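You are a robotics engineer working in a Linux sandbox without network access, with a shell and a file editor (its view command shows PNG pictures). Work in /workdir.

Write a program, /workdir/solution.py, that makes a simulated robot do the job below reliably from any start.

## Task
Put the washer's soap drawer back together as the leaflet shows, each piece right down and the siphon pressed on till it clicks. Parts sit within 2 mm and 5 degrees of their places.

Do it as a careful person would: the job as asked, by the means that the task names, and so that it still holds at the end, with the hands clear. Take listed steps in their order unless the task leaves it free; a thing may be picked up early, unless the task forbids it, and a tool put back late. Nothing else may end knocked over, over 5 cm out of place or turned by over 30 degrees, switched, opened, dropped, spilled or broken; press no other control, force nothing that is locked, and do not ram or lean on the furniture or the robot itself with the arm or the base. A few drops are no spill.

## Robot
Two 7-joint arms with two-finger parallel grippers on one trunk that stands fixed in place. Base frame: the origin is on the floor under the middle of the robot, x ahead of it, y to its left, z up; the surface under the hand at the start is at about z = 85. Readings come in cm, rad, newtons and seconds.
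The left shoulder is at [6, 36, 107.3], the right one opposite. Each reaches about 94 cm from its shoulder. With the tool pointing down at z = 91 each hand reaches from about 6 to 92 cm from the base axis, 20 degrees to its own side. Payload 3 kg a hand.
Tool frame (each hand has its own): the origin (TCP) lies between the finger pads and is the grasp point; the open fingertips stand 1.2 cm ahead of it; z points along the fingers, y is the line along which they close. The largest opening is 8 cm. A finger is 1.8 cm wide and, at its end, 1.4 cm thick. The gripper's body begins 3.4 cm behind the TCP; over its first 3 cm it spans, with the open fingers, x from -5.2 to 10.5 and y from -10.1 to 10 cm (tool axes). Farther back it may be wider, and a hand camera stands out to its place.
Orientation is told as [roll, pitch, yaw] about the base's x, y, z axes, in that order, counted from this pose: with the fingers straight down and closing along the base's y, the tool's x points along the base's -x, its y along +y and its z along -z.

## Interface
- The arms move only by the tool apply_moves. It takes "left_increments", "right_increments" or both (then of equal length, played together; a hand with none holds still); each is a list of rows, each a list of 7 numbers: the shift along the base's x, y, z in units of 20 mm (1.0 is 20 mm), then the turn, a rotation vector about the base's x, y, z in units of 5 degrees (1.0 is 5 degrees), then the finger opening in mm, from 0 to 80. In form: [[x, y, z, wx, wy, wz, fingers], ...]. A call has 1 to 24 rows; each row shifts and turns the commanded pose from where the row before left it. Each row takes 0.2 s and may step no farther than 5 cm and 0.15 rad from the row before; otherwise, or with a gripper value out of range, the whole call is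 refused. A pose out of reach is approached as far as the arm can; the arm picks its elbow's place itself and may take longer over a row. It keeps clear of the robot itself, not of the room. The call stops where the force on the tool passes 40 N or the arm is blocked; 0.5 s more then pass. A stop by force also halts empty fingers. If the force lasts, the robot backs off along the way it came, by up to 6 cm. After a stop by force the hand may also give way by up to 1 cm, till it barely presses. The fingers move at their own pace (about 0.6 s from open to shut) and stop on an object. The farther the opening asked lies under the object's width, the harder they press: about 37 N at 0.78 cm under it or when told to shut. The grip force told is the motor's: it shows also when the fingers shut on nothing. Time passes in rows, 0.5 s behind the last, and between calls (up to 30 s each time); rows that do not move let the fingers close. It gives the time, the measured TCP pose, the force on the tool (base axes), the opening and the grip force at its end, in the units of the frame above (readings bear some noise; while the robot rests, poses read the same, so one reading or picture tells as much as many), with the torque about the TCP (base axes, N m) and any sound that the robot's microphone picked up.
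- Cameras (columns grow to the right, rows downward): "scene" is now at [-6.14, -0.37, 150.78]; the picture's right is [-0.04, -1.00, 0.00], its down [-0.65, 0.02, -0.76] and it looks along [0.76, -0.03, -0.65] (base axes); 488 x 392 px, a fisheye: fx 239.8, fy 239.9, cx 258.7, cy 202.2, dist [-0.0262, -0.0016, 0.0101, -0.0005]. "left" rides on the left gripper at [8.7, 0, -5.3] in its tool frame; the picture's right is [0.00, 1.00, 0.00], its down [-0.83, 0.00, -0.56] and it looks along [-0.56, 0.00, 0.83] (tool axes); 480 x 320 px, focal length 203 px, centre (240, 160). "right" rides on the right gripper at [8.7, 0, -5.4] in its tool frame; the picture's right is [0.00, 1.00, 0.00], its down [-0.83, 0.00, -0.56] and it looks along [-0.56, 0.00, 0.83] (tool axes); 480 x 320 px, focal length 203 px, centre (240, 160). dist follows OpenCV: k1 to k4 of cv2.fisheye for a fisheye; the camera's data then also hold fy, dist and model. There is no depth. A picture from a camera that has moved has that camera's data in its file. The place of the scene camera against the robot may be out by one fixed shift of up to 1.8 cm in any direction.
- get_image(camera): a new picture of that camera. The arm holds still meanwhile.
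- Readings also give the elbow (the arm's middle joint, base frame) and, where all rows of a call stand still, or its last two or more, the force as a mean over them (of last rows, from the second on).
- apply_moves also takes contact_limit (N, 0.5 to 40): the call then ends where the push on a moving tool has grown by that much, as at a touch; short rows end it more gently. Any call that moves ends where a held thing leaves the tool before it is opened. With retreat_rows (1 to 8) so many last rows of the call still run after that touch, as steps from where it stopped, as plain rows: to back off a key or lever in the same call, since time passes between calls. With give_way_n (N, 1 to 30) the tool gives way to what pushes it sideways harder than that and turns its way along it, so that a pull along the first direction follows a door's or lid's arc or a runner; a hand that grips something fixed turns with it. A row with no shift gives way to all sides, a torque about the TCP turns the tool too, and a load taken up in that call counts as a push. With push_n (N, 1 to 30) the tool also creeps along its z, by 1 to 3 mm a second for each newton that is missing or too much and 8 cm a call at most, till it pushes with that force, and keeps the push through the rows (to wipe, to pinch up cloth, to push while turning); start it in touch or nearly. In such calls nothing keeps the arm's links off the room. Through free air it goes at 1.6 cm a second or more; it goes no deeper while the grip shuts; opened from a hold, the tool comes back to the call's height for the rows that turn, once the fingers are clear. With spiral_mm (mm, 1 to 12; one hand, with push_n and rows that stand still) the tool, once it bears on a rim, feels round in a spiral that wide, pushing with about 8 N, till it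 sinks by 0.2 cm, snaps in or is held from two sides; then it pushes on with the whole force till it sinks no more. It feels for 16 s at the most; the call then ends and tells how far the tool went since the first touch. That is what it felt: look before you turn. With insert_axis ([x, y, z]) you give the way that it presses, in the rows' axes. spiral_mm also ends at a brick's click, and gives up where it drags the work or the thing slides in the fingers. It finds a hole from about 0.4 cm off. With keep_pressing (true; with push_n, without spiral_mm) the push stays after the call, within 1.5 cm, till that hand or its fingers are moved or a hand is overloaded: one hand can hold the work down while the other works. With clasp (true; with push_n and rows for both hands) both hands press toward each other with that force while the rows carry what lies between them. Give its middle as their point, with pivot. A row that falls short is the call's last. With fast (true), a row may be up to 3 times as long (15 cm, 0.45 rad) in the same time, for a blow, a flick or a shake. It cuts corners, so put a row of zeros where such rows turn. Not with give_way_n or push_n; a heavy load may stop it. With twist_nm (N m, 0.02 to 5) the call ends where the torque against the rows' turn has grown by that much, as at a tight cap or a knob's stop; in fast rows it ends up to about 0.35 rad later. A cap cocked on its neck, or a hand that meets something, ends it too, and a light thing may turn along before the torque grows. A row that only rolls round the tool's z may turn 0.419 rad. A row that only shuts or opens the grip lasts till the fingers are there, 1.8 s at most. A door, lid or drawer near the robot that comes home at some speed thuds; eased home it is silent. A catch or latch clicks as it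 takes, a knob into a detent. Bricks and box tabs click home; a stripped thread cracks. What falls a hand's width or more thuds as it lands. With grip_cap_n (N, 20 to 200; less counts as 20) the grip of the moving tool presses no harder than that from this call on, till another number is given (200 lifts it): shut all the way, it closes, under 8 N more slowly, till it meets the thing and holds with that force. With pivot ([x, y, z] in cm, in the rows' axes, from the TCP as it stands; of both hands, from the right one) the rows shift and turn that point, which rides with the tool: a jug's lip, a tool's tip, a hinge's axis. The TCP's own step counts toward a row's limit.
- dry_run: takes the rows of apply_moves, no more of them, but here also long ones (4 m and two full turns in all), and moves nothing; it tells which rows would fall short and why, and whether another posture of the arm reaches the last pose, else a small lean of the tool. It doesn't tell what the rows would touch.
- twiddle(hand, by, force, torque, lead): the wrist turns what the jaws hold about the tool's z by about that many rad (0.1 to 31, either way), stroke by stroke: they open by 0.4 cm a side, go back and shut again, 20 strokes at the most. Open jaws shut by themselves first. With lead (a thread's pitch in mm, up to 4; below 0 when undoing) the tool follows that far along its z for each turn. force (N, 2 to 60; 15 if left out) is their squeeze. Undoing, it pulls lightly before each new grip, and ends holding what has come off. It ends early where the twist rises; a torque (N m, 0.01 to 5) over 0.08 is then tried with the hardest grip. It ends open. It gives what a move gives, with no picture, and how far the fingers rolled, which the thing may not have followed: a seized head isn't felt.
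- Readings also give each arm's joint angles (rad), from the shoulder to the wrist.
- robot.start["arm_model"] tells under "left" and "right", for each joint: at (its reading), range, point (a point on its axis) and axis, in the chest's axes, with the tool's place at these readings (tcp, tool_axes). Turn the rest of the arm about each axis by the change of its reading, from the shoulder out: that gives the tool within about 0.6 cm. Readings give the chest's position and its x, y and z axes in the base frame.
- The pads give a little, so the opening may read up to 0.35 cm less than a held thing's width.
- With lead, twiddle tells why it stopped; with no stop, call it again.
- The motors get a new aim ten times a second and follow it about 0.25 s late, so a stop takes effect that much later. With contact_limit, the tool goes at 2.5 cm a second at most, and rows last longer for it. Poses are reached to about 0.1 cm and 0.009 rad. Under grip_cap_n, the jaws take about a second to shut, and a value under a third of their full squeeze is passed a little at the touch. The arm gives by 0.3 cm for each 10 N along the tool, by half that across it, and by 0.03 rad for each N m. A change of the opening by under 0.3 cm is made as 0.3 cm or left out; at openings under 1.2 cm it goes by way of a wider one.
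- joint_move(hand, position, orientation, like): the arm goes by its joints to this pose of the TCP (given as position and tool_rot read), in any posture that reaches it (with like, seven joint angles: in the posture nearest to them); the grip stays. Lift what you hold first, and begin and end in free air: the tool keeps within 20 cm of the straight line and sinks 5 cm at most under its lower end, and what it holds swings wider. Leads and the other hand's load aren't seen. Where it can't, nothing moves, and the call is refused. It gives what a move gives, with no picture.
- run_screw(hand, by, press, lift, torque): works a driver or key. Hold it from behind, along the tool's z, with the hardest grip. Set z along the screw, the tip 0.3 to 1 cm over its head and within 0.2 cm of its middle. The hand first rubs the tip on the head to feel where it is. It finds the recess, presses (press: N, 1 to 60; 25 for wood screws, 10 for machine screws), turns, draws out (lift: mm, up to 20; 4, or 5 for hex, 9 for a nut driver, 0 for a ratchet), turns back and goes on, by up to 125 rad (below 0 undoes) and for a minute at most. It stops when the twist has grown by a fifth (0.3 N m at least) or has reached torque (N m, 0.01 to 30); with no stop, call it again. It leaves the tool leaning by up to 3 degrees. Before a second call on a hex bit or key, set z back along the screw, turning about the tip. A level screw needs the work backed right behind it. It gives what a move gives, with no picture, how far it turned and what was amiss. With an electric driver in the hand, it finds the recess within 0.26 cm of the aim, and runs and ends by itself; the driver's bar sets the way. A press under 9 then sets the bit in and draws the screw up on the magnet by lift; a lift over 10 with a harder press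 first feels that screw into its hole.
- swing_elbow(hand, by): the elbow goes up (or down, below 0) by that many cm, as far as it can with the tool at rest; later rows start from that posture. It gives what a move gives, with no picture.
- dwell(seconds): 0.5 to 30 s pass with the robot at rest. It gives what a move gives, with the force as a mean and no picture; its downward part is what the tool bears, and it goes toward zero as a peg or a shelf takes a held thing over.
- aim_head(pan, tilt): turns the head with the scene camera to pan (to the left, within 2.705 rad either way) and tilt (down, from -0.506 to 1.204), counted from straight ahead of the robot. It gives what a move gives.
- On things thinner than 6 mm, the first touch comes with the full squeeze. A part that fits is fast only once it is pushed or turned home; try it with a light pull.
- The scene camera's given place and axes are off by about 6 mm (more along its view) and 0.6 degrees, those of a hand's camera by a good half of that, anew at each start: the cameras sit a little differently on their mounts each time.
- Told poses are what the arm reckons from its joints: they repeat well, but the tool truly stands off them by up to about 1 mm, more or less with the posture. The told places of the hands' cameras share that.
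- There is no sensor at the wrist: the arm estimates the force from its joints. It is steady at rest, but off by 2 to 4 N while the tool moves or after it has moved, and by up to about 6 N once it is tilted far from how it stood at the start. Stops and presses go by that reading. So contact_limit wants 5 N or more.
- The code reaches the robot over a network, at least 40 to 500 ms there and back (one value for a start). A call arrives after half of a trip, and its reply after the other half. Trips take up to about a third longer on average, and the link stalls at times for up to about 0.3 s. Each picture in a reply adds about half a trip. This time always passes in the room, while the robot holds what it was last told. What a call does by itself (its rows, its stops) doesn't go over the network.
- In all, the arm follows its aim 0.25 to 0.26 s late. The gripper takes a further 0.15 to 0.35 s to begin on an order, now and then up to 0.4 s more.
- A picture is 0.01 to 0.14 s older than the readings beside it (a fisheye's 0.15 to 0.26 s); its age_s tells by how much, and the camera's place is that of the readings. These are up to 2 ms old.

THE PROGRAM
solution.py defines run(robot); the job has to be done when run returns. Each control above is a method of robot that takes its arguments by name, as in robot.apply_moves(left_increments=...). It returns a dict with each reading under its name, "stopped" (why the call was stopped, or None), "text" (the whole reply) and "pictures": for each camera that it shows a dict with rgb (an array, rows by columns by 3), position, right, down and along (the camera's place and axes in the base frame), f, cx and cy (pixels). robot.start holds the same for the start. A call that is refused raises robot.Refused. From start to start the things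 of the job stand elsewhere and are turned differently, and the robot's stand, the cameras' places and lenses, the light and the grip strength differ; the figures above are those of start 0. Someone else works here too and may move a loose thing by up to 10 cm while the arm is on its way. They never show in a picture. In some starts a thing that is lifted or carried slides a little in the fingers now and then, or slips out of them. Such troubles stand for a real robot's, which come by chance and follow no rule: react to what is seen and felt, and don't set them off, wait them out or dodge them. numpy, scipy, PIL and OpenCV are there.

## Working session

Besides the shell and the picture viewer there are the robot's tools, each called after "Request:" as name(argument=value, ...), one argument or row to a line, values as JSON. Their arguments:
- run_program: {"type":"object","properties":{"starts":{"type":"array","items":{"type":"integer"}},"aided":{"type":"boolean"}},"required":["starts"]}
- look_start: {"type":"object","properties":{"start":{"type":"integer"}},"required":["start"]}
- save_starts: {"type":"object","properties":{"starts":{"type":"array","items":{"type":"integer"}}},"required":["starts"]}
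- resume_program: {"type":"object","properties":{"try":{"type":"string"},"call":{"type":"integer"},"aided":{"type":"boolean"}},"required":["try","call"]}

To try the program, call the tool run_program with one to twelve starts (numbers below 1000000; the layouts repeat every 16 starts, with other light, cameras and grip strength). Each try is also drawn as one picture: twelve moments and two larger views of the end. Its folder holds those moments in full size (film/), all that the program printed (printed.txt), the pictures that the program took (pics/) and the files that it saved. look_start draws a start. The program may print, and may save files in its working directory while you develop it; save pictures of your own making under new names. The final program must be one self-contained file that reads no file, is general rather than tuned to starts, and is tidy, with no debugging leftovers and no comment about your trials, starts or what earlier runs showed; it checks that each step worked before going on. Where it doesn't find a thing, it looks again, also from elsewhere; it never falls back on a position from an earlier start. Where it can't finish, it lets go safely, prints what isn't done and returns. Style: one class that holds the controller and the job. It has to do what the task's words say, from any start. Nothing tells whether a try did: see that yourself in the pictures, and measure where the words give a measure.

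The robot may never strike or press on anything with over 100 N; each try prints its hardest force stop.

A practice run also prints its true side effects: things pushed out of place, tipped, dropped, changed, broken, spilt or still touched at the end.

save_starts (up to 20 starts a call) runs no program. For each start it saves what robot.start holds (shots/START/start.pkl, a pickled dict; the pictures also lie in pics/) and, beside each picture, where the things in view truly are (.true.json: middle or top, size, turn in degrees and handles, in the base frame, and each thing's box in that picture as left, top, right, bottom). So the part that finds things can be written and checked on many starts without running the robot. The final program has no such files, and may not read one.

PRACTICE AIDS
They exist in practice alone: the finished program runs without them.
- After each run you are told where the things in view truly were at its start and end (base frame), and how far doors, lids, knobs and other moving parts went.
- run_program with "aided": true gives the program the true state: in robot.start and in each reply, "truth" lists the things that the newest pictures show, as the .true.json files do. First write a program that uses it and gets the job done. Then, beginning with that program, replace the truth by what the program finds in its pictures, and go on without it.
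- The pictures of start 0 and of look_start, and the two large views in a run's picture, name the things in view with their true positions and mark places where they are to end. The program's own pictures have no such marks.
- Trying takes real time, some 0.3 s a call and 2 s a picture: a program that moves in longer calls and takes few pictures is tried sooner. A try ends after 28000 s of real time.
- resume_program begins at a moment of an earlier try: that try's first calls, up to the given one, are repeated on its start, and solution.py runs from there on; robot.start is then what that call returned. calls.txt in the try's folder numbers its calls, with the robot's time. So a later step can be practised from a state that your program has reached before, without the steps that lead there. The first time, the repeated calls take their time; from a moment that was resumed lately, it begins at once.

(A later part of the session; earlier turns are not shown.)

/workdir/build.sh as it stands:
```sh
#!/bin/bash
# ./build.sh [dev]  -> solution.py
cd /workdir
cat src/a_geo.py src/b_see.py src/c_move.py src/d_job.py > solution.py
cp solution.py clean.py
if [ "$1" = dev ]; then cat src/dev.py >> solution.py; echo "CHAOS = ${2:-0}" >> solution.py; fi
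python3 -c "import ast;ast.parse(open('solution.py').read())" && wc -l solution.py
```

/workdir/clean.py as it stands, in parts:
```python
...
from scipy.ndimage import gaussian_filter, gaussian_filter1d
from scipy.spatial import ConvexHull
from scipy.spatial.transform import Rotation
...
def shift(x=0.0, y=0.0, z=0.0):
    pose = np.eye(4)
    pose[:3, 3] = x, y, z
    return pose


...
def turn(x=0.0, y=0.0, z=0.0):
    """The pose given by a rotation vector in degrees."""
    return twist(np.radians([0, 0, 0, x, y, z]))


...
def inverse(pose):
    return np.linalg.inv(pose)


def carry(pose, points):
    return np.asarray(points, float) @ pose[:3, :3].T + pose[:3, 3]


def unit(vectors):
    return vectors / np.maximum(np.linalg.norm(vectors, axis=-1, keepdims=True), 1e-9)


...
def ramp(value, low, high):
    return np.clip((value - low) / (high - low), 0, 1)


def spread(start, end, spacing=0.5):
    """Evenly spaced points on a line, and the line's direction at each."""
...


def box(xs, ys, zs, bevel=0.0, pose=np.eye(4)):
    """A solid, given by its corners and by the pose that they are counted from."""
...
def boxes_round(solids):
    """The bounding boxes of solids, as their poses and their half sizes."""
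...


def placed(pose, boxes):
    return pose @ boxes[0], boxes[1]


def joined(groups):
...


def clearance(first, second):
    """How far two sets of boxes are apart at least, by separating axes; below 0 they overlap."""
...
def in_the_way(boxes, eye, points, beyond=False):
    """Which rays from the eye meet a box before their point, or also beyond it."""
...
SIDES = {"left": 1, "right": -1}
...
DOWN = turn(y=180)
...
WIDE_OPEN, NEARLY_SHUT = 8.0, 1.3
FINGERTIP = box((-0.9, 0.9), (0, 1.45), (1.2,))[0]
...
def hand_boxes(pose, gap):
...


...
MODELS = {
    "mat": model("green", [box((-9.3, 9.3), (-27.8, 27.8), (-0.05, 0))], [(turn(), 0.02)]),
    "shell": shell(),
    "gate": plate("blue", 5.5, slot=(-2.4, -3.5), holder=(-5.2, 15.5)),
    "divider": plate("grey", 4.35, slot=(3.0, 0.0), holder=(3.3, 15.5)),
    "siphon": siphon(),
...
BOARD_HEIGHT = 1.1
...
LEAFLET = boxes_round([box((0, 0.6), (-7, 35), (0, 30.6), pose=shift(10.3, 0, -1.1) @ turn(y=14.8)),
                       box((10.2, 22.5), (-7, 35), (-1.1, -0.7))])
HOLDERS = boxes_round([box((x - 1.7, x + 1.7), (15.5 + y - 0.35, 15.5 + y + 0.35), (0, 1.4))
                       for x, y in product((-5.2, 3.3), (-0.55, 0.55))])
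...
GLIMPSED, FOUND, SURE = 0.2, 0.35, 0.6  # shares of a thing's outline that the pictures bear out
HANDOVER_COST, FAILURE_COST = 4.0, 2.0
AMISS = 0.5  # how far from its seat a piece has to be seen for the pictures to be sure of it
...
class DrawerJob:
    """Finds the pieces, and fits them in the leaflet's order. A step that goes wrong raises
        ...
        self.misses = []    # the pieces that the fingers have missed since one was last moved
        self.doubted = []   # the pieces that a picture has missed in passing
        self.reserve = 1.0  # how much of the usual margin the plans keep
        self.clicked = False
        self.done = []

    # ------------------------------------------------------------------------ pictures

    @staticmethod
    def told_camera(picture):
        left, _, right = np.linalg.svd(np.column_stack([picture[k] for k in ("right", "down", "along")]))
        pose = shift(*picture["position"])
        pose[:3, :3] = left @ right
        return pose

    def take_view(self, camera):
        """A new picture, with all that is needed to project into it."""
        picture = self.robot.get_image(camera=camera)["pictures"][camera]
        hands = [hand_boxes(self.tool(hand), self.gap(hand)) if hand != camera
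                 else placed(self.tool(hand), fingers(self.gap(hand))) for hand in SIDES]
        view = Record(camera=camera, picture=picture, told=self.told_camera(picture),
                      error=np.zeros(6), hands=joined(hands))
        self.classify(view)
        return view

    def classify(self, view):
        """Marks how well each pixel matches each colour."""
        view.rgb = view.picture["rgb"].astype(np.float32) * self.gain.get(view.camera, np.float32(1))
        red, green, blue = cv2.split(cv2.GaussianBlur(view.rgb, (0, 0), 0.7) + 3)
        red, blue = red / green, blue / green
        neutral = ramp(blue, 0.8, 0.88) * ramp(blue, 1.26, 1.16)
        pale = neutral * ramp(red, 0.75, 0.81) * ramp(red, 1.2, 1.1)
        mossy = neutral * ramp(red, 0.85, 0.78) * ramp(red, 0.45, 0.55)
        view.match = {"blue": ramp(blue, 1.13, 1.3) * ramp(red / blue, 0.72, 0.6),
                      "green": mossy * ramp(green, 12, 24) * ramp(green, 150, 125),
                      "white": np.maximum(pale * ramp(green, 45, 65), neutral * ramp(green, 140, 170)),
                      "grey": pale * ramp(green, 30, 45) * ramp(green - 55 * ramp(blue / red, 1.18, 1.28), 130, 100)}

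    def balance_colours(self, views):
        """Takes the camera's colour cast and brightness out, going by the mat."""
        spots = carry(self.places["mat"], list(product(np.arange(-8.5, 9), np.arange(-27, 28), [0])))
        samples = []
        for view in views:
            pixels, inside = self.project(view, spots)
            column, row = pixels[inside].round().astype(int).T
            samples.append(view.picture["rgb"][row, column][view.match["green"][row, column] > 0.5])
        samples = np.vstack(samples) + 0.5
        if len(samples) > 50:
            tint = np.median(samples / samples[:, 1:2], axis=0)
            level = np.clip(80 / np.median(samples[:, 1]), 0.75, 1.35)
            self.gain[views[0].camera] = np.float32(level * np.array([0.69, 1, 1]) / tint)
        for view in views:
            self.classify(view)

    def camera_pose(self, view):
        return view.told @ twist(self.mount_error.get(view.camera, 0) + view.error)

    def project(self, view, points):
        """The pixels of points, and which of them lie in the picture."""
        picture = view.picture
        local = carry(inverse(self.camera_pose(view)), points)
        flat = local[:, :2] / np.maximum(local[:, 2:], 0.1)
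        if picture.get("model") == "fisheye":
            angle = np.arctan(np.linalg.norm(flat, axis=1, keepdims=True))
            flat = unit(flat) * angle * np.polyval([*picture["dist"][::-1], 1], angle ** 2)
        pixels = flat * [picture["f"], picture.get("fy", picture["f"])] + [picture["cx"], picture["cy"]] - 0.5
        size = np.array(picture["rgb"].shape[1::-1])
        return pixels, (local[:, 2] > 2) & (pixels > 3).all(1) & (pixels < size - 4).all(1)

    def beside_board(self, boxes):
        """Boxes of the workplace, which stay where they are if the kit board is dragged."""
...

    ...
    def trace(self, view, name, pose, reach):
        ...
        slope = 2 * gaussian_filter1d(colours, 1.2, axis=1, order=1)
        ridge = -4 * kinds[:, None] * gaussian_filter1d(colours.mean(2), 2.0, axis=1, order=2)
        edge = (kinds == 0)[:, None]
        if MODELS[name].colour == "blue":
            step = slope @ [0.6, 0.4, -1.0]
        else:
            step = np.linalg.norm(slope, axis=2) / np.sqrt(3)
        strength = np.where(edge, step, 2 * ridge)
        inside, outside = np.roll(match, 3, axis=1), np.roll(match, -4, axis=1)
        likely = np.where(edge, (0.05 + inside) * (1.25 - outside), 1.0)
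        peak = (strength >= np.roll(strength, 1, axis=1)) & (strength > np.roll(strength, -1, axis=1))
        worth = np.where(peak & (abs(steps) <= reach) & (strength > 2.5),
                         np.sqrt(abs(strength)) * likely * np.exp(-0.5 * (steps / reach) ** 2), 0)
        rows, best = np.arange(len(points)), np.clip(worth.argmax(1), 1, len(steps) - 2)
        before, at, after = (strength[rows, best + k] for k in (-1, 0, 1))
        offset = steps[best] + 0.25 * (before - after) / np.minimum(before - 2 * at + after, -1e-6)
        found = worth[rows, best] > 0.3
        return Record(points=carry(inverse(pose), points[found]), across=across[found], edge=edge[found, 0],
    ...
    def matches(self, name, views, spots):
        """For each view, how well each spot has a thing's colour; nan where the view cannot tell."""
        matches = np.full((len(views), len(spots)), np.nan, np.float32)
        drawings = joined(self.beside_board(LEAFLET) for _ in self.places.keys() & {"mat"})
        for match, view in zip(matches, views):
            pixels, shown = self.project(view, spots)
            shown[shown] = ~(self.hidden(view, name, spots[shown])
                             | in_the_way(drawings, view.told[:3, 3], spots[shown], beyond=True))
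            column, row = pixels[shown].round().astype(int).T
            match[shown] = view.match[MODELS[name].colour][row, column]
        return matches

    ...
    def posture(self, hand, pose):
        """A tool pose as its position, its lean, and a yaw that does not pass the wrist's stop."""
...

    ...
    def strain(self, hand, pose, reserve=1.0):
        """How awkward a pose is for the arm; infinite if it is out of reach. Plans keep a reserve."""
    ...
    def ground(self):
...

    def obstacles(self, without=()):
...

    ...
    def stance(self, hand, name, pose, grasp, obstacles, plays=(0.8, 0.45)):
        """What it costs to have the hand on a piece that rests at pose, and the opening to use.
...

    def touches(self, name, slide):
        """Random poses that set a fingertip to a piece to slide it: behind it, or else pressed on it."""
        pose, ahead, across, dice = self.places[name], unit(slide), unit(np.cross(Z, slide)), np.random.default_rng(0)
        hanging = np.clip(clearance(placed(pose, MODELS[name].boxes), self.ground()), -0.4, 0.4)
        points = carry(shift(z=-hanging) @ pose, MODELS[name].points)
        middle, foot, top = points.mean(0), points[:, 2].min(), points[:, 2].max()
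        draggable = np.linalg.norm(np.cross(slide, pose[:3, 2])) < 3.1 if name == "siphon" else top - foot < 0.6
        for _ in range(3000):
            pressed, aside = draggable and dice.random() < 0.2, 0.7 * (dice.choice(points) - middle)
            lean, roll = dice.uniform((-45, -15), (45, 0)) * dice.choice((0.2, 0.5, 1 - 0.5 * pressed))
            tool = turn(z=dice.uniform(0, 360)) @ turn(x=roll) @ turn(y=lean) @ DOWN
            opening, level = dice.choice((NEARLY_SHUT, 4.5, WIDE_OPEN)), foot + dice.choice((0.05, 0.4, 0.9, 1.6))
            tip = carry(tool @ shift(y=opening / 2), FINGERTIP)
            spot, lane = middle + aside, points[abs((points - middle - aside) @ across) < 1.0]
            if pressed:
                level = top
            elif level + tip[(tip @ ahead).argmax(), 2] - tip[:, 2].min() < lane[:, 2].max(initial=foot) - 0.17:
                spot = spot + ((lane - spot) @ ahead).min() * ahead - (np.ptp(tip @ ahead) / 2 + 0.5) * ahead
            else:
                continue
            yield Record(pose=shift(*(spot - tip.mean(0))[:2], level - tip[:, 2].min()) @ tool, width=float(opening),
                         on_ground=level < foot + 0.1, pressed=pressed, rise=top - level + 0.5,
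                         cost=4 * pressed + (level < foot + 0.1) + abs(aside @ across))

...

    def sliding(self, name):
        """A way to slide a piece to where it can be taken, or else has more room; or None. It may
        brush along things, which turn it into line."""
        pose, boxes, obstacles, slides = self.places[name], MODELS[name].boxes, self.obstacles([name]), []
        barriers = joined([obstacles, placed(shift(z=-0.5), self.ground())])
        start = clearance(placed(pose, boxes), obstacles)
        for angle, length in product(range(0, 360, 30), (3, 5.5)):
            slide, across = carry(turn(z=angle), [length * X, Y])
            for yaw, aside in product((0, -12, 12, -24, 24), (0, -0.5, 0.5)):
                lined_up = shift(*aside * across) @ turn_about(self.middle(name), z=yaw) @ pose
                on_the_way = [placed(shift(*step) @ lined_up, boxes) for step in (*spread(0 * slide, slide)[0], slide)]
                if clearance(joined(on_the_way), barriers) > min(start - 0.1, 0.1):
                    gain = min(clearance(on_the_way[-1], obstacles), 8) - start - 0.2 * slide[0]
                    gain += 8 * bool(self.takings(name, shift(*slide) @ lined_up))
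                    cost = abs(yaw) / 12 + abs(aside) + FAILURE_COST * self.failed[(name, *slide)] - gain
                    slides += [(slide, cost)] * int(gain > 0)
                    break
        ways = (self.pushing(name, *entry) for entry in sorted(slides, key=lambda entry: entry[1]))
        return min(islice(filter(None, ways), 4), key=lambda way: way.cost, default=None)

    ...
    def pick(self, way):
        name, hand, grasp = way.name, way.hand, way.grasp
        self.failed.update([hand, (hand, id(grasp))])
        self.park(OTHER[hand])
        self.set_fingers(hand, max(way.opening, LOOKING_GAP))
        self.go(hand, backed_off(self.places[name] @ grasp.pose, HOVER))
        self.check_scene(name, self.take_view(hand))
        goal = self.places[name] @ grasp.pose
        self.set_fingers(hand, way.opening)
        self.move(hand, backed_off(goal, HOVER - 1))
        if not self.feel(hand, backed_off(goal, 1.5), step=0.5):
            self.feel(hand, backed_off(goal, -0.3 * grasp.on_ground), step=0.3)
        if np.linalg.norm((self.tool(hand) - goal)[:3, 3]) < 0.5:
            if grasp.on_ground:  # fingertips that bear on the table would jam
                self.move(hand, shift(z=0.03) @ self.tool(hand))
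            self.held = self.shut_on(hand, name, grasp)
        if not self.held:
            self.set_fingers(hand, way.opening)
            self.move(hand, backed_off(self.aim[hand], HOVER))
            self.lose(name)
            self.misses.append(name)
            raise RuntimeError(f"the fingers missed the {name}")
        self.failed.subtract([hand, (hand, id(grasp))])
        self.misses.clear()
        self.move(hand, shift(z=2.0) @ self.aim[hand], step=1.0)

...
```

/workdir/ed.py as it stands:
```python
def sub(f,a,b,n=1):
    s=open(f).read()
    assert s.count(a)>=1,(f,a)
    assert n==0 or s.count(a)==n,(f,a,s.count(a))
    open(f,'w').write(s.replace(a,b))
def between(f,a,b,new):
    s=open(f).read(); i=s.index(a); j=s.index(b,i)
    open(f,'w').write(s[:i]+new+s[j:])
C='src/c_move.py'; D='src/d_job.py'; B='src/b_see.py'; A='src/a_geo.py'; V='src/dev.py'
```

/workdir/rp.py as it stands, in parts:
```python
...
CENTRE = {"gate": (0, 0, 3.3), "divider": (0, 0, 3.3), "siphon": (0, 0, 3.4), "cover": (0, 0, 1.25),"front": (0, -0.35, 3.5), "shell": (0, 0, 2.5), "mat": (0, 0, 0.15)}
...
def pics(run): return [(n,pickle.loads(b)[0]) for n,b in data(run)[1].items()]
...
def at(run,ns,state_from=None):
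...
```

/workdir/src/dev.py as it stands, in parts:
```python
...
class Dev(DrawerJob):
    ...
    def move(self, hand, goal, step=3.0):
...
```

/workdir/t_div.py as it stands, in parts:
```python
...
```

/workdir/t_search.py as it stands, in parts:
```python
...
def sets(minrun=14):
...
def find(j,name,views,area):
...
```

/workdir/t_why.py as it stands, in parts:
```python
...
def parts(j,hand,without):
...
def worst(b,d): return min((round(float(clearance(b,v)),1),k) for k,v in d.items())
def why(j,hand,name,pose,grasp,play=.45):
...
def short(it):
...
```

View /workdir/v/a.png

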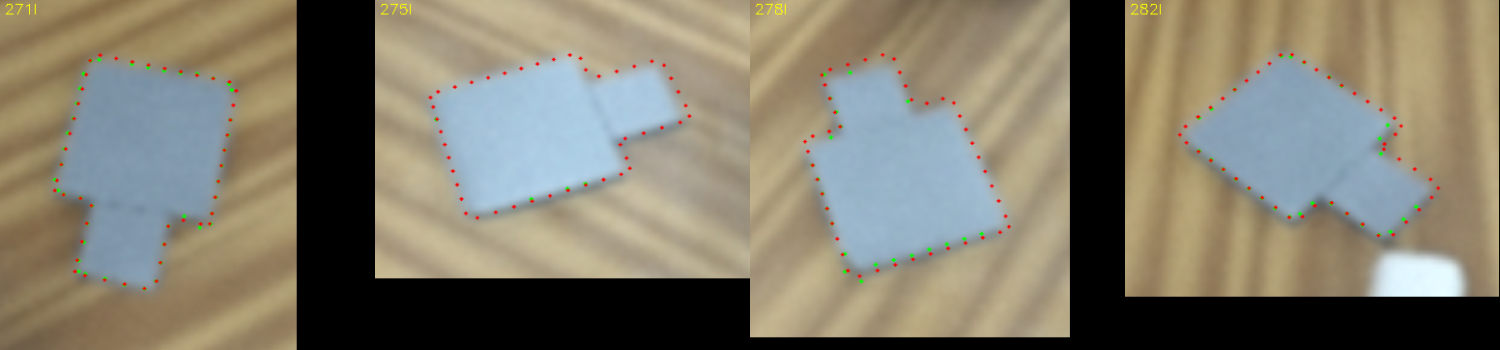

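```bash
cd /workdir && cat t_search.py; cat t_survey.py | head -30
```

```text
"""search bench: real first looks of each SEARCH (real), or pieces painted into real views (syn N)"""
import glob,re,sys,time,copy
from rp import *
def sets(minrun=14):
    for d in sorted(glob.glob('runs/*_start*')):
        run=tuple(map(int,re.findall(r'\d+',d)))
        if run[0]<minrun or run in((14,8),) or not glob.glob(d+'/snaps.pkl'): continue
        ps=[n for n,c in pics(run)]
        for k,m in enumerate(re.finditer(r'#(\d+) t=\d+ SEARCH (\w+)',open(d+'/dev.txt').read())):
            if run in((15,22),(15,10)) and k>4: break
            yield run,m[2],[n for n in ps if n>int(m[1])][:4]
def find(j,name,views,area):
    return j.spot(name,views,area,(20,20),[j.seat(name)]+j.tumbled(name,views,area))
def paint(j,v,name,pose,rng):
    H,W=v.picture['rgb'].shape[:2]; cam=j.camera_pose(v); p=v.picture; K=3
    q=j.project(v,carry(pose,MODELS[name].corners))[0]; a=np.maximum(q.min(0)-2,0).astype(int); b=np.minimum(q.max(0)+3,[W,H]).astype(int)
    if (b<=a).any(): return
    uu,vv=np.meshgrid(np.arange(a[0]*K,b[0]*K)/K+.5/K,np.arange(a[1]*K,b[1]*K)/K+.5/K)
    rays=np.column_stack([(uu.ravel()-p['cx'])/p['f'],(vv.ravel()-p['cy'])/p['f'],np.ones(uu.size)])@cam[:3,:3].T
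    eye=cam[:3,3]; e=carry(inverse(pose),eye); r=rays@pose[:3,:3]; depth=np.full(len(r),np.inf); nz=np.zeros(len(r))
    for pl in MODELS[name].hulls:
        pace=r@pl[:,:3].T; at=-(pl[:,:3]@e+pl[:,3])/np.where(pace==0,1e-12,pace); ent=np.where(pace<0,at,0); en=ent.max(1)
        hit=(en<np.where(pace>=0,at,np.inf).min(1))&(en<depth); depth[hit]=en[hit]; nz[hit]=(pl[ent.argmax(1),:3]@pose[2,:3])[hit]
    ok=np.isfinite(depth); pts=eye+rays[ok]*depth[ok,None]
    ok[ok]=~in_the_way(joined([v.hands,j.things([name]),placed(j.places['mat'],HOLDERS),placed(j.places['mat'],LEAFLET)]),eye,pts+.24*unit(pts-eye))
    base={'blue':(40,88,175),'grey':(76,86,95),'white':(140,155,157)}[MODELS[name].colour]
    col=np.outer(1+.35*nz,base)/j.gain[v.camera]*ok[:,None]
    sh=uu.shape; f=lambda x:cv2.GaussianBlur(cv2.resize(np.float32(x),(sh[1]//K,sh[0]//K),interpolation=cv2.INTER_AREA),(0,0),.6)
    al=f(ok.reshape(sh))[...,None]; im=p['rgb'].astype(float); im[a[1]:b[1],a[0]:b[0]]=im[a[1]:b[1],a[0]:b[0]]*(1-al)+f(col.reshape(*sh,3))+al*rng.normal(0,2,al.shape[:2]+(3,))
    v.picture=dict(p,rgb=np.uint8(np.clip(im,0,255))); j.classify(v)
def dropped(j,name,area,rng):
    solid=joined([j.ground(),j.things([name]),placed(j.places['mat'],HOLDERS)])
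    while True:
        pose=twist([*area[:2]+rng.uniform(-6,6,2),100,*Rotation.random(random_state=rng).as_rotvec()])@shift(*-MODELS[name].middle)
        while (c:=clearance(placed(pose,MODELS[name].boxes),solid))>.03: pose=shift(z=-c)@pose
        if clearance(placed(pose,MODELS[name].boxes),placed(j.places['mat'],LEAFLET))>0: return pose
if __name__=='__main__':
    if sys.argv[1]=='real':
        for run,name,ns in sets(int(sys.argv[2])):
            j,views=at(run,ns)
            if name not in j.last_seen: continue
            t=time.time(); pose,ag=find(j,name,views,np.r_[j.last_seen[name][:2],87]); tr=views[-1].truth[name]
            e=np.linalg.norm(carry(pose,CENTRE[name])-tr['centre']) if ag else 99
            print(f"{run[1]}{name[:3]} {ag:.2f}/{e:.1f}",'BAD' if e>.6 or ag<.6 else '',end=' | ',flush=True)
    else:
        rng=np.random.default_rng(1); res={}
        pool=[((15,8),[n for n,c in pics((15,8))][k:k+3]) for k in (4,10)]+[((15,18),[n for n,c in pics((15,18))][k:k+3]) for k in (2,5,8,11)]+[((15,21),[n for n,c in pics((15,21))][k:k+3]) for k in (5,11)]
        for i in range(int(sys.argv[2])):
            name=sys.argv[3].split(',')[i%len(sys.argv[3].split(','))]; run,ns=pool[rng.integers(len(pool))]
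            j,views=at(run,ns,state_from=[n for n,c in pics(run)][14])
            j.places['other']=j.places.pop(name); MODELS['other']=MODELS[name]
            a=views[0].told; area=a[:3,3]+a[:3,2]*(88-a[2,3])/a[2,2]
            true=dropped(j,name,area,rng)
            for v in views: paint(j,v,name,true,rng)
            t=time.time(); pose,ag=find(j,name,views,area); e=j.mismatch(name,pose,true) if ag else 99; ta=j.agreement(name,true,views)
            res.setdefault(name,[]).append(e<.6)
            if e>.6: print(i,name,f'got {ag:.2f} e {e:.1f} true {ta:.2f} n {sum(len(j.outline(v,name,true)[0]) for v in views)}',carry(inverse(j.places['shell'])@true,MODELS[name].middle).round())
        print({k:f'{sum(v)}/{len(v)}' for k,v in res.items()},f'{time.time()-t:.1f}s each')
"""re-do spot() on recorded surveys"""
from rp import *
import sys,re
for d in sorted(glob.glob('runs/01[45]_start*'))[int(sys.argv[1])::2]:
    run=tuple(map(int,re.findall(r'\d+',d)))
    if run in((15,28),(14,8)): continue
    first=int(re.search(r'#(\d+) t=\d+ (PICK|SLIDE|SEARCH)',open(d+'/dev.txt').read())[1])
    ps=pics(run); ns=[n for n,c in ps if n<=first and c!='scene'][-12:]; nxt=[n for n,c in ps if n>first][0]
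    j,views=at(run,ns,state_from=nxt); j.held=None; known=dict(j.places); out=[]
    j.places={'mat':known['mat']}
    j.find_shell(views); out.append(f"shell {j.mismatch('shell',j.places['shell'],known['shell']):.1f}")
    j.places={k:known[k] for k in('mat','shell','gate','divider') if k in known}
    for name in('front','cover','siphon'):
        pose,ag=j.spot(name,views,j.places['mat'][:3,3],(26,44))
        e=j.mismatch(name,pose,known[name]) if ag and name in known else 99
        out.append(f"{name[:3]} {ag:.2f}/{e:.1f}"+(' BAD' if e>.5 else ''))
        if ag>FOUND: j.note(name,pose)
    print(run,*out,flush=True)
```

```bash
cd /workdir && cat > t_dv.py <<'E'
from t_search import *
out=[]
for run,name,ns in list(sets(15))[int(sys.argv[2])::2]:
    if name not in sys.argv[1] or run==(17,22) and ns[0]>300 or len(ns)<4: continue
    j,views=at(run,ns)
    if name not in j.last_seen: continue
    pose,ag=find(j,name,views,np.r_[j.last_seen[name][:2],87]); tr=views[-1].truth[name]
    e=np.linalg.norm(carry(pose,CENTRE[name])-tr['centre']) if ag else 99
    out.append((round(float(ag),2),round(float(e),1),f'{run[0]}/{run[1]}/{ns[0]}'))
print('good',sorted(a for a,e,_ in out if e<.6),'bad',[o for o in out if o[1]>=.6])
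E
echo before; (python3 t_dv.py divider 0 & python3 t_dv.py divider 1; wait); python3 t_div.py
cat > p.py <<'E'
from ed import *
sub(B,'        inside, outside = np.roll(match, 3, axis=1), np.roll(match, -4, axis=1)\n','''        inside = np.maximum(np.roll(match, 3, axis=1), np.roll(match, 5, axis=1))
        outside = np.minimum(np.roll(match, -4, axis=1), np.roll(match, -6, axis=1))
''')
sub(B,'green - 55 * ramp(blue / red, 1.18, 1.28)','green - 90 * ramp(blue / red, 1.17, 1.28)')
sub(B,'''        drawings = joined(self.beside_board(LEAFLET) for _ in self.places.keys() & {"mat"})''','''        motley = joined(self.beside_board(boxes) for boxes in (LEAFLET, OFF_TABLE) if "mat" in self.places)''')
sub(B,'in_the_way(drawings,','in_the_way(motley,')
sub(A,'HOLDERS = ','OFF_TABLE = boxes_round([box((-200, -36), (-200, 200), (-2, -BOARD_HEIGHT))])\nHOLDERS = ')
E
PYTHONPATH=. python3 p.py; ./build.sh dev; echo after; (python3 t_dv.py divider 0 & python3 t_dv.py divider 1; wait); python3 t_div.py
```

```text
before
good [0.52, 0.54, 0.71, 0.74, 0.74, 0.75, 0.76, 0.76, 0.77, 0.77, 0.77, 0.78, 0.81, 0.83] bad [(0.36, 33.2, '16/22/473'), (0.36, 16.7, '16/36/211'), (0.0, 99.0, '16/36/363'), (0.2, 31.0, '16/39/147'), (0.46, 17.1, '18/22/271')]
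good [0.36, 0.43, 0.45, 0.49, 0.52, 0.52, 0.58, 0.58, 0.62, 0.63, 0.72, 0.75, 0.76, 0.77, 0.78, 0.78, 0.79, 0.79, 0.83, 0.84, 0.85] bad [(0.19, 2.4, '15/10/349'), (0.4, 33.3, '16/22/367'), (0.12, 32.3, '16/36/497')]
survey [0.05 0.32 0.39 0.44 0.44 0.45 0.46 0.47 0.48 0.48 0.48 0.49 0.51 0.52 0.53 0.53 0.53 0.54 0.54 0.54 0.55 0.55 0.56 0.57 0.57 0.57 0.6  0.62]
held [0.56 0.57 0.59 0.6  0.6  0.61 0.62 0.63 0.64 0.64 0.65 0.66 0.66 0.66 0.67 0.67 0.67 0.67 0.67 0.68 0.69 0.7  0.76]
1826 solution.py
after
good [0.59, 0.59, 0.68, 0.69, 0.74, 0.74, 0.76, 0.76, 0.79, 0.8, 0.8, 0.81, 0.82, 0.82, 0.82, 0.83, 0.84] bad [(0.42, 28.2, '16/22/473'), (0.26, 35.0, '16/39/147')]
good [0.32, 0.48, 0.48, 0.54, 0.56, 0.61, 0.64, 0.65, 0.65, 0.66, 0.73, 0.77, 0.78, 0.8, 0.81, 0.81, 0.81, 0.82, 0.83, 0.84, 0.84, 0.86] bad [(0.19, 2.4, '15/10/349'), (0.33, 34.3, '16/22/367')]
survey [0.05 0.34 0.41 0.48 0.49 0.49 0.5  0.5  0.52 0.53 0.54 0.54 0.54 0.54 0.55 0.55 0.56 0.57 0.58 0.58 0.59 0.6  0.6  0.6  0.61 0.62 0.63 0.65]
held [0.54 0.58 0.59 0.6  0.6  0.61 0.63 0.63 0.64 0.64 0.64 0.66 0.66 0.66 0.67 0.68 0.68 0.69 0.69 0.69 0.7  0.7  0.74]
```

```bash
cd /workdir && cat > t11.py <<'E'
from t10 import *
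import time
j,_=at((18,22),[194]); 
vs=at((18,22),[n for n,c in pics((18,22)) if 181<n<=194])[1]
from t_search import find
j.places['divider']=find(j,'divider',vs,np.array([73,10,87.]))[0]; j.reserve=1.
name='divider'
print(short(why(j,'left',name,j.places[name],g) for g in MODELS[name].grasps)) if 0 else None
old=j.pushing
def pushing(name,slide,cost):
    c=Counter(); d=parts(j,'left',[name]); d['self']=placed(j.places[name],MODELS[name].boxes); steps=spread(0*slide,slide,.8)[0]; t=time.time()
    for touch in j.touches(name,slide):
        start=hand_boxes(touch.pose,touch.width); r=worst(start,d)
        if r[0]<=.3: c[r[1]]+=1; continue
        swept = joined(placed(shift(*step + rise * Z), start) for step, rise in product(steps, (0, touch.rise)))
        r=worst(swept,{k:v for k,v in d.items() if k!='self'})
        if r[0]<=.3: c['sw '+r[1]]+=1; continue
        if clearance(swept,j.ground())<=0: c['ground']+=1; continue
        if j.strain('left',touch.pose)==np.inf: c['strain']+=1; continue
        c['ok' if j.stance('left',None,shift(*slide),touch,j.obstacles([name]),plays=(0,))[0]<np.inf else 'stance']+=1
    print(slide,round(cost,1),dict(c)); return old(name,slide,cost)
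j.pushing=pushing
print(j.sliding(name))
from t_why import why,short
print(short(why(j,'left',name,j.places[name],g) for g in MODELS[name].grasps))
E
python3 t11.py 2>&1 | cut -c1-220 | head -20
```

```text
[-5.5  0.   0. ] -9.1 {'holders': 14, 'leaflet': 1945, 'shell': 294, 'sw holders': 19, 'keep3': 8, 'self': 34, 'sw shell': 6}
[-2.6 -1.5  0. ] -8.8 {'self': 126, 'leaflet': 2118, 'shell': 269, 'holders': 76, 'sw holders': 21, 'keep3': 10, 'sw shell': 6}
[-3.  0.  0.] -8.6 {'holders': 14, 'leaflet': 1945, 'shell': 294, 'sw holders': 19, 'keep3': 8, 'self': 34, 'sw shell': 6}
None
{'tilt': (394, 0.0), 'leaflet': (18, -0.2), 'strain': (26, 0.0), 'shell': (8, -1.0), 'ground': (33, 0.0), 'above': (5, 0.0), 'ok': (2, 0.0)}
```

```bash
cd /workdir && cat > p.py <<'E'
from ed import *
sub(A,'from scipy.spatial import','from scipy.optimize import differential_evolution\nfrom scipy.spatial import')
between(D,'    def touches(self, name, slide):','    def sliding','''    @staticmethod
    def touch(points, slide, pressed, yaw, lean, roll, opening, aside, place):
        """A pose that sets a fingertip to a piece's points to slide it: behind it, at a place between its
        foot and its top, or else pressed on it, at a place along it. bite: how well it catches."""
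        ahead, across, middle = unit(slide), unit(np.cross(Z, slide)), points.mean(0)
        foot, top = points[:, 2].min(), points[:, 2].max()
        tool = turn(z=yaw) @ turn(x=roll) @ turn(y=lean) @ DOWN
        tip = carry(tool @ shift(y=opening / 2), FINGERTIP)
        spot = middle + 0.3 * aside * np.ptp(points @ across) * across
        lane = points[np.argsort(abs((points - spot) @ across))[:len(points) // 4]]
        rear, length = ((lane - spot) @ ahead).min(), np.ptp(lane @ ahead)
        if pressed:
            level, bite = top, 0.2
            spot = spot + (rear + (0.25 + 0.5 * place) * length) * ahead
        else:
            level = foot + (0.05 if place < 0.25 else 1.6 * place)
            bite = lane[:, 2].max() - level - tip[(tip @ ahead).argmax(), 2] + tip[:, 2].min()
            spot = spot + (rear - np.ptp(tip @ ahead) / 2 - 0.5) * ahead
        return Record(pose=shift(*(spot - tip.mean(0))[:2], level - tip[:, 2].min()) @ tool, width=float(opening),
                      on_ground=level < foot + 0.1, pressed=pressed, rise=top - level + 0.5, bite=bite,
                      cost=4 * pressed + abs(aside) + ramp(bite, 0.8, 0.15) + abs(lean) / 45)

    def pushing(self, name, slide, cost):
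        """The best touch to slide a piece by so much, with its hand, or None. The hand comes down
        where the slide ends, and reaches back over the piece."""
        pose, obstacles, ground = self.places[name], self.obstacles([name]), self.ground()
        own = placed(pose, MODELS[name].boxes)
        points = carry(shift(z=-np.clip(clearance(own, ground), -0.4, 0.4)) @ pose, MODELS[name].points)
        rolls = name == "siphon" and np.linalg.norm(np.cross(slide, pose[:3, 2])) < 3.1

        def way(numbers, pressed):
            touch = self.touch(points, slide, pressed, *numbers)
            start = hand_boxes(touch.pose, touch.width)
            swept = joined(placed(shift(*share * slide + rise * Z), start)
                           for share, rise in product((0, 0.33, 0.67, 1), (0, touch.rise)))
            room = clearance(swept, obstacles)
            lacks = [0.3 - room, -clearance(swept, ground), 0.17 - touch.bite, 0 if pressed else 0.3 - clearance(start, own)]
            if max(lacks) > 0:
                return Record(cost=UNFIT + 10 + np.maximum(lacks, 0).sum())
            strain, hand = min((self.strain(hand, shift(z=touch.rise) @ touch.pose)
                                + self.stance(hand, None, shift(*slide), touch, obstacles, plays=(0,))[0], hand) for hand in SIDES)
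            return Record(cost=min(cost + strain + touch.cost + 2 * ramp(room, 1.5, 0.3), UNFIT + 20),
                          name=name, hand=hand, touch=touch, slide=slide)

        bounds = (-200, 200), (-45, 45), (-15, 0), (NEARLY_SHUT, WIDE_OPEN), (-1, 1), (0, 1)
        for pressed in (False, True) if rolls or np.ptp(points[:, 2]) < 0.6 else (False,):
            best = way(differential_evolution(lambda numbers: way(numbers, pressed).cost, bounds, seed=0, tol=0,
                                              strategy="randtobest1bin", popsize=12, maxiter=25, polish=False).x, pressed)
            if best.cost < UNFIT:
                return best
        return None

''')
sub(D,'islice(filter(None, ways), 4)','islice(filter(None, ways), 3)')
sub(A,'HANDOVER_COST, FAILURE_COST = 4.0, 2.0','HANDOVER_COST, FAILURE_COST, UNFIT = 4.0, 2.0, 100.0')
sub(D,'''        self.misses.clear()
        self.move(hand, shift(z=2.0)''','''        self.misses.clear()
        self.move(hand, shift(z=2.0)''')
E
PYTHONPATH=. python3 p.py; ./build.sh dev; cat > t11.py <<'E'
from t10 import *
import time
from t_search import find
for run,a,b,name in (((18,22),181,194,'divider'),((17,33),211,225,'divider'),((17,33),338,354,'divider'),((15,22),0,138,'siphon')):
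    j,vs=at(run,[n for n,c in pics(run) if a<n<=b][-4:])
    if name not in j.places: j.places[name]=find(j,name,vs,np.r_[j.last_seen[name][:2],87.])[0]
    j.reserve=1.; j.failed=Counter()
    def pushing(name,slide,cost):
        t=time.time(); w=DrawerJob.pushing(j,name,slide,cost)
        print('  ',slide,round(cost,1),f'{time.time()-t:.1f}s',w and (round(float(w.cost),1),w.hand,j.posture(w.hand,w.touch.pose),round(w.touch.width,1),w.touch.pressed,bool(w.touch.on_ground),round(float(w.touch.bite),2))); return w
    j.pushing=pushing; print(run,carry(inverse(j.places['mat']),j.middle(name)))
    j.sliding(name)
E
python3 t11.py 2>&1 | sed -E 's/ +/ /g' | cut -c1-170
```

```text
1837 solution.py
(18, 22) [ 3.2 13.9 1.5]
 [-5.5 0. 0. ] -9.1 5.6s (-5.2, 'left', array([ 74.7, 12.5, 88.8, 10.9, -12.4, -140.1]), 6.6, False, False, 0.49)
 [-2.6 -1.5 0. ] -8.8 5.1s (-4.3, 'left', array([ 74.3, 13.6, 88.9, 11.4, -8.7, -132.7]), 7.4, False, False, 0.3)
 [-3. 0. 0.] -8.6 5.0s None
(17, 33) [-2.7 18. 1.1]
 [3. 0. 0.] -6.3 6.5s (-3.9, 'left', array([ 70. , 22.3, 88.4, 10.2, 10.9, -57. ]), 6.2, False, False, 0.8)
 [1.5 2.6 0. ] -0.6 6.8s (2.8, 'left', array([ 73.3, 18.8, 89.4, 0. , 5.4, -74.5]), 7.1, False, False, 0.36)
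 [4.8 2.7 0. ] -0.4 5.2s (2.7, 'left', array([ 72.7, 21.1, 89.4, -15.9, 0.2, -61.4]), 3.9, False, False, 0.47)
(17, 33) [-1.7 18.6 0.3]
 [1.5 2.6 0. ] -8.6 12.1s (-2.2, 'left', array([ 75.9, 22. , 88.9, -10.9, 7.9, -46.7]), 7.8, True, False, 0.2)
 [4.8 2.7 0. ] -8.2 6.6s (-4.7, 'left', array([ 70.5, 21.2, 87.8, 0.1, 6.1, -53.8]), 7.9, False, True, 0.28)
 [2.6 1.5 0. ] -7.7 6.2s (-4.2, 'left', array([ 71.2, 21.6, 87.9, -0.1, 7.6, -51.6]), 6.4, False, True, 0.28)
(15, 22) [ 14.9 -13.4 -0.1]
 [-1.5 -2.6 0. ] -9.8 5.5s (-1.4, 'right', array([ 85.4, -14.6, 87.9, 29.4, -27.1, 205.1]), 1.4, False, False, 0.54)
 [-2.8 -4.8 0. ] -9.4 5.1s (-1.0, 'right', array([ 84.8, -14.1, 88.4, 31.9, -18.3, 215.2]), 2.7, False, False, 0.23)
 [-0. -5.5 0. ] -8.2 5.7s None
 [-0. -3. 0.] -8.0 10.8s (-1.5, 'right', array([ 85.8, -22.5, 88. , 0.4, -26.1, 3. ]), 7.4, True, False, 0.2)
```

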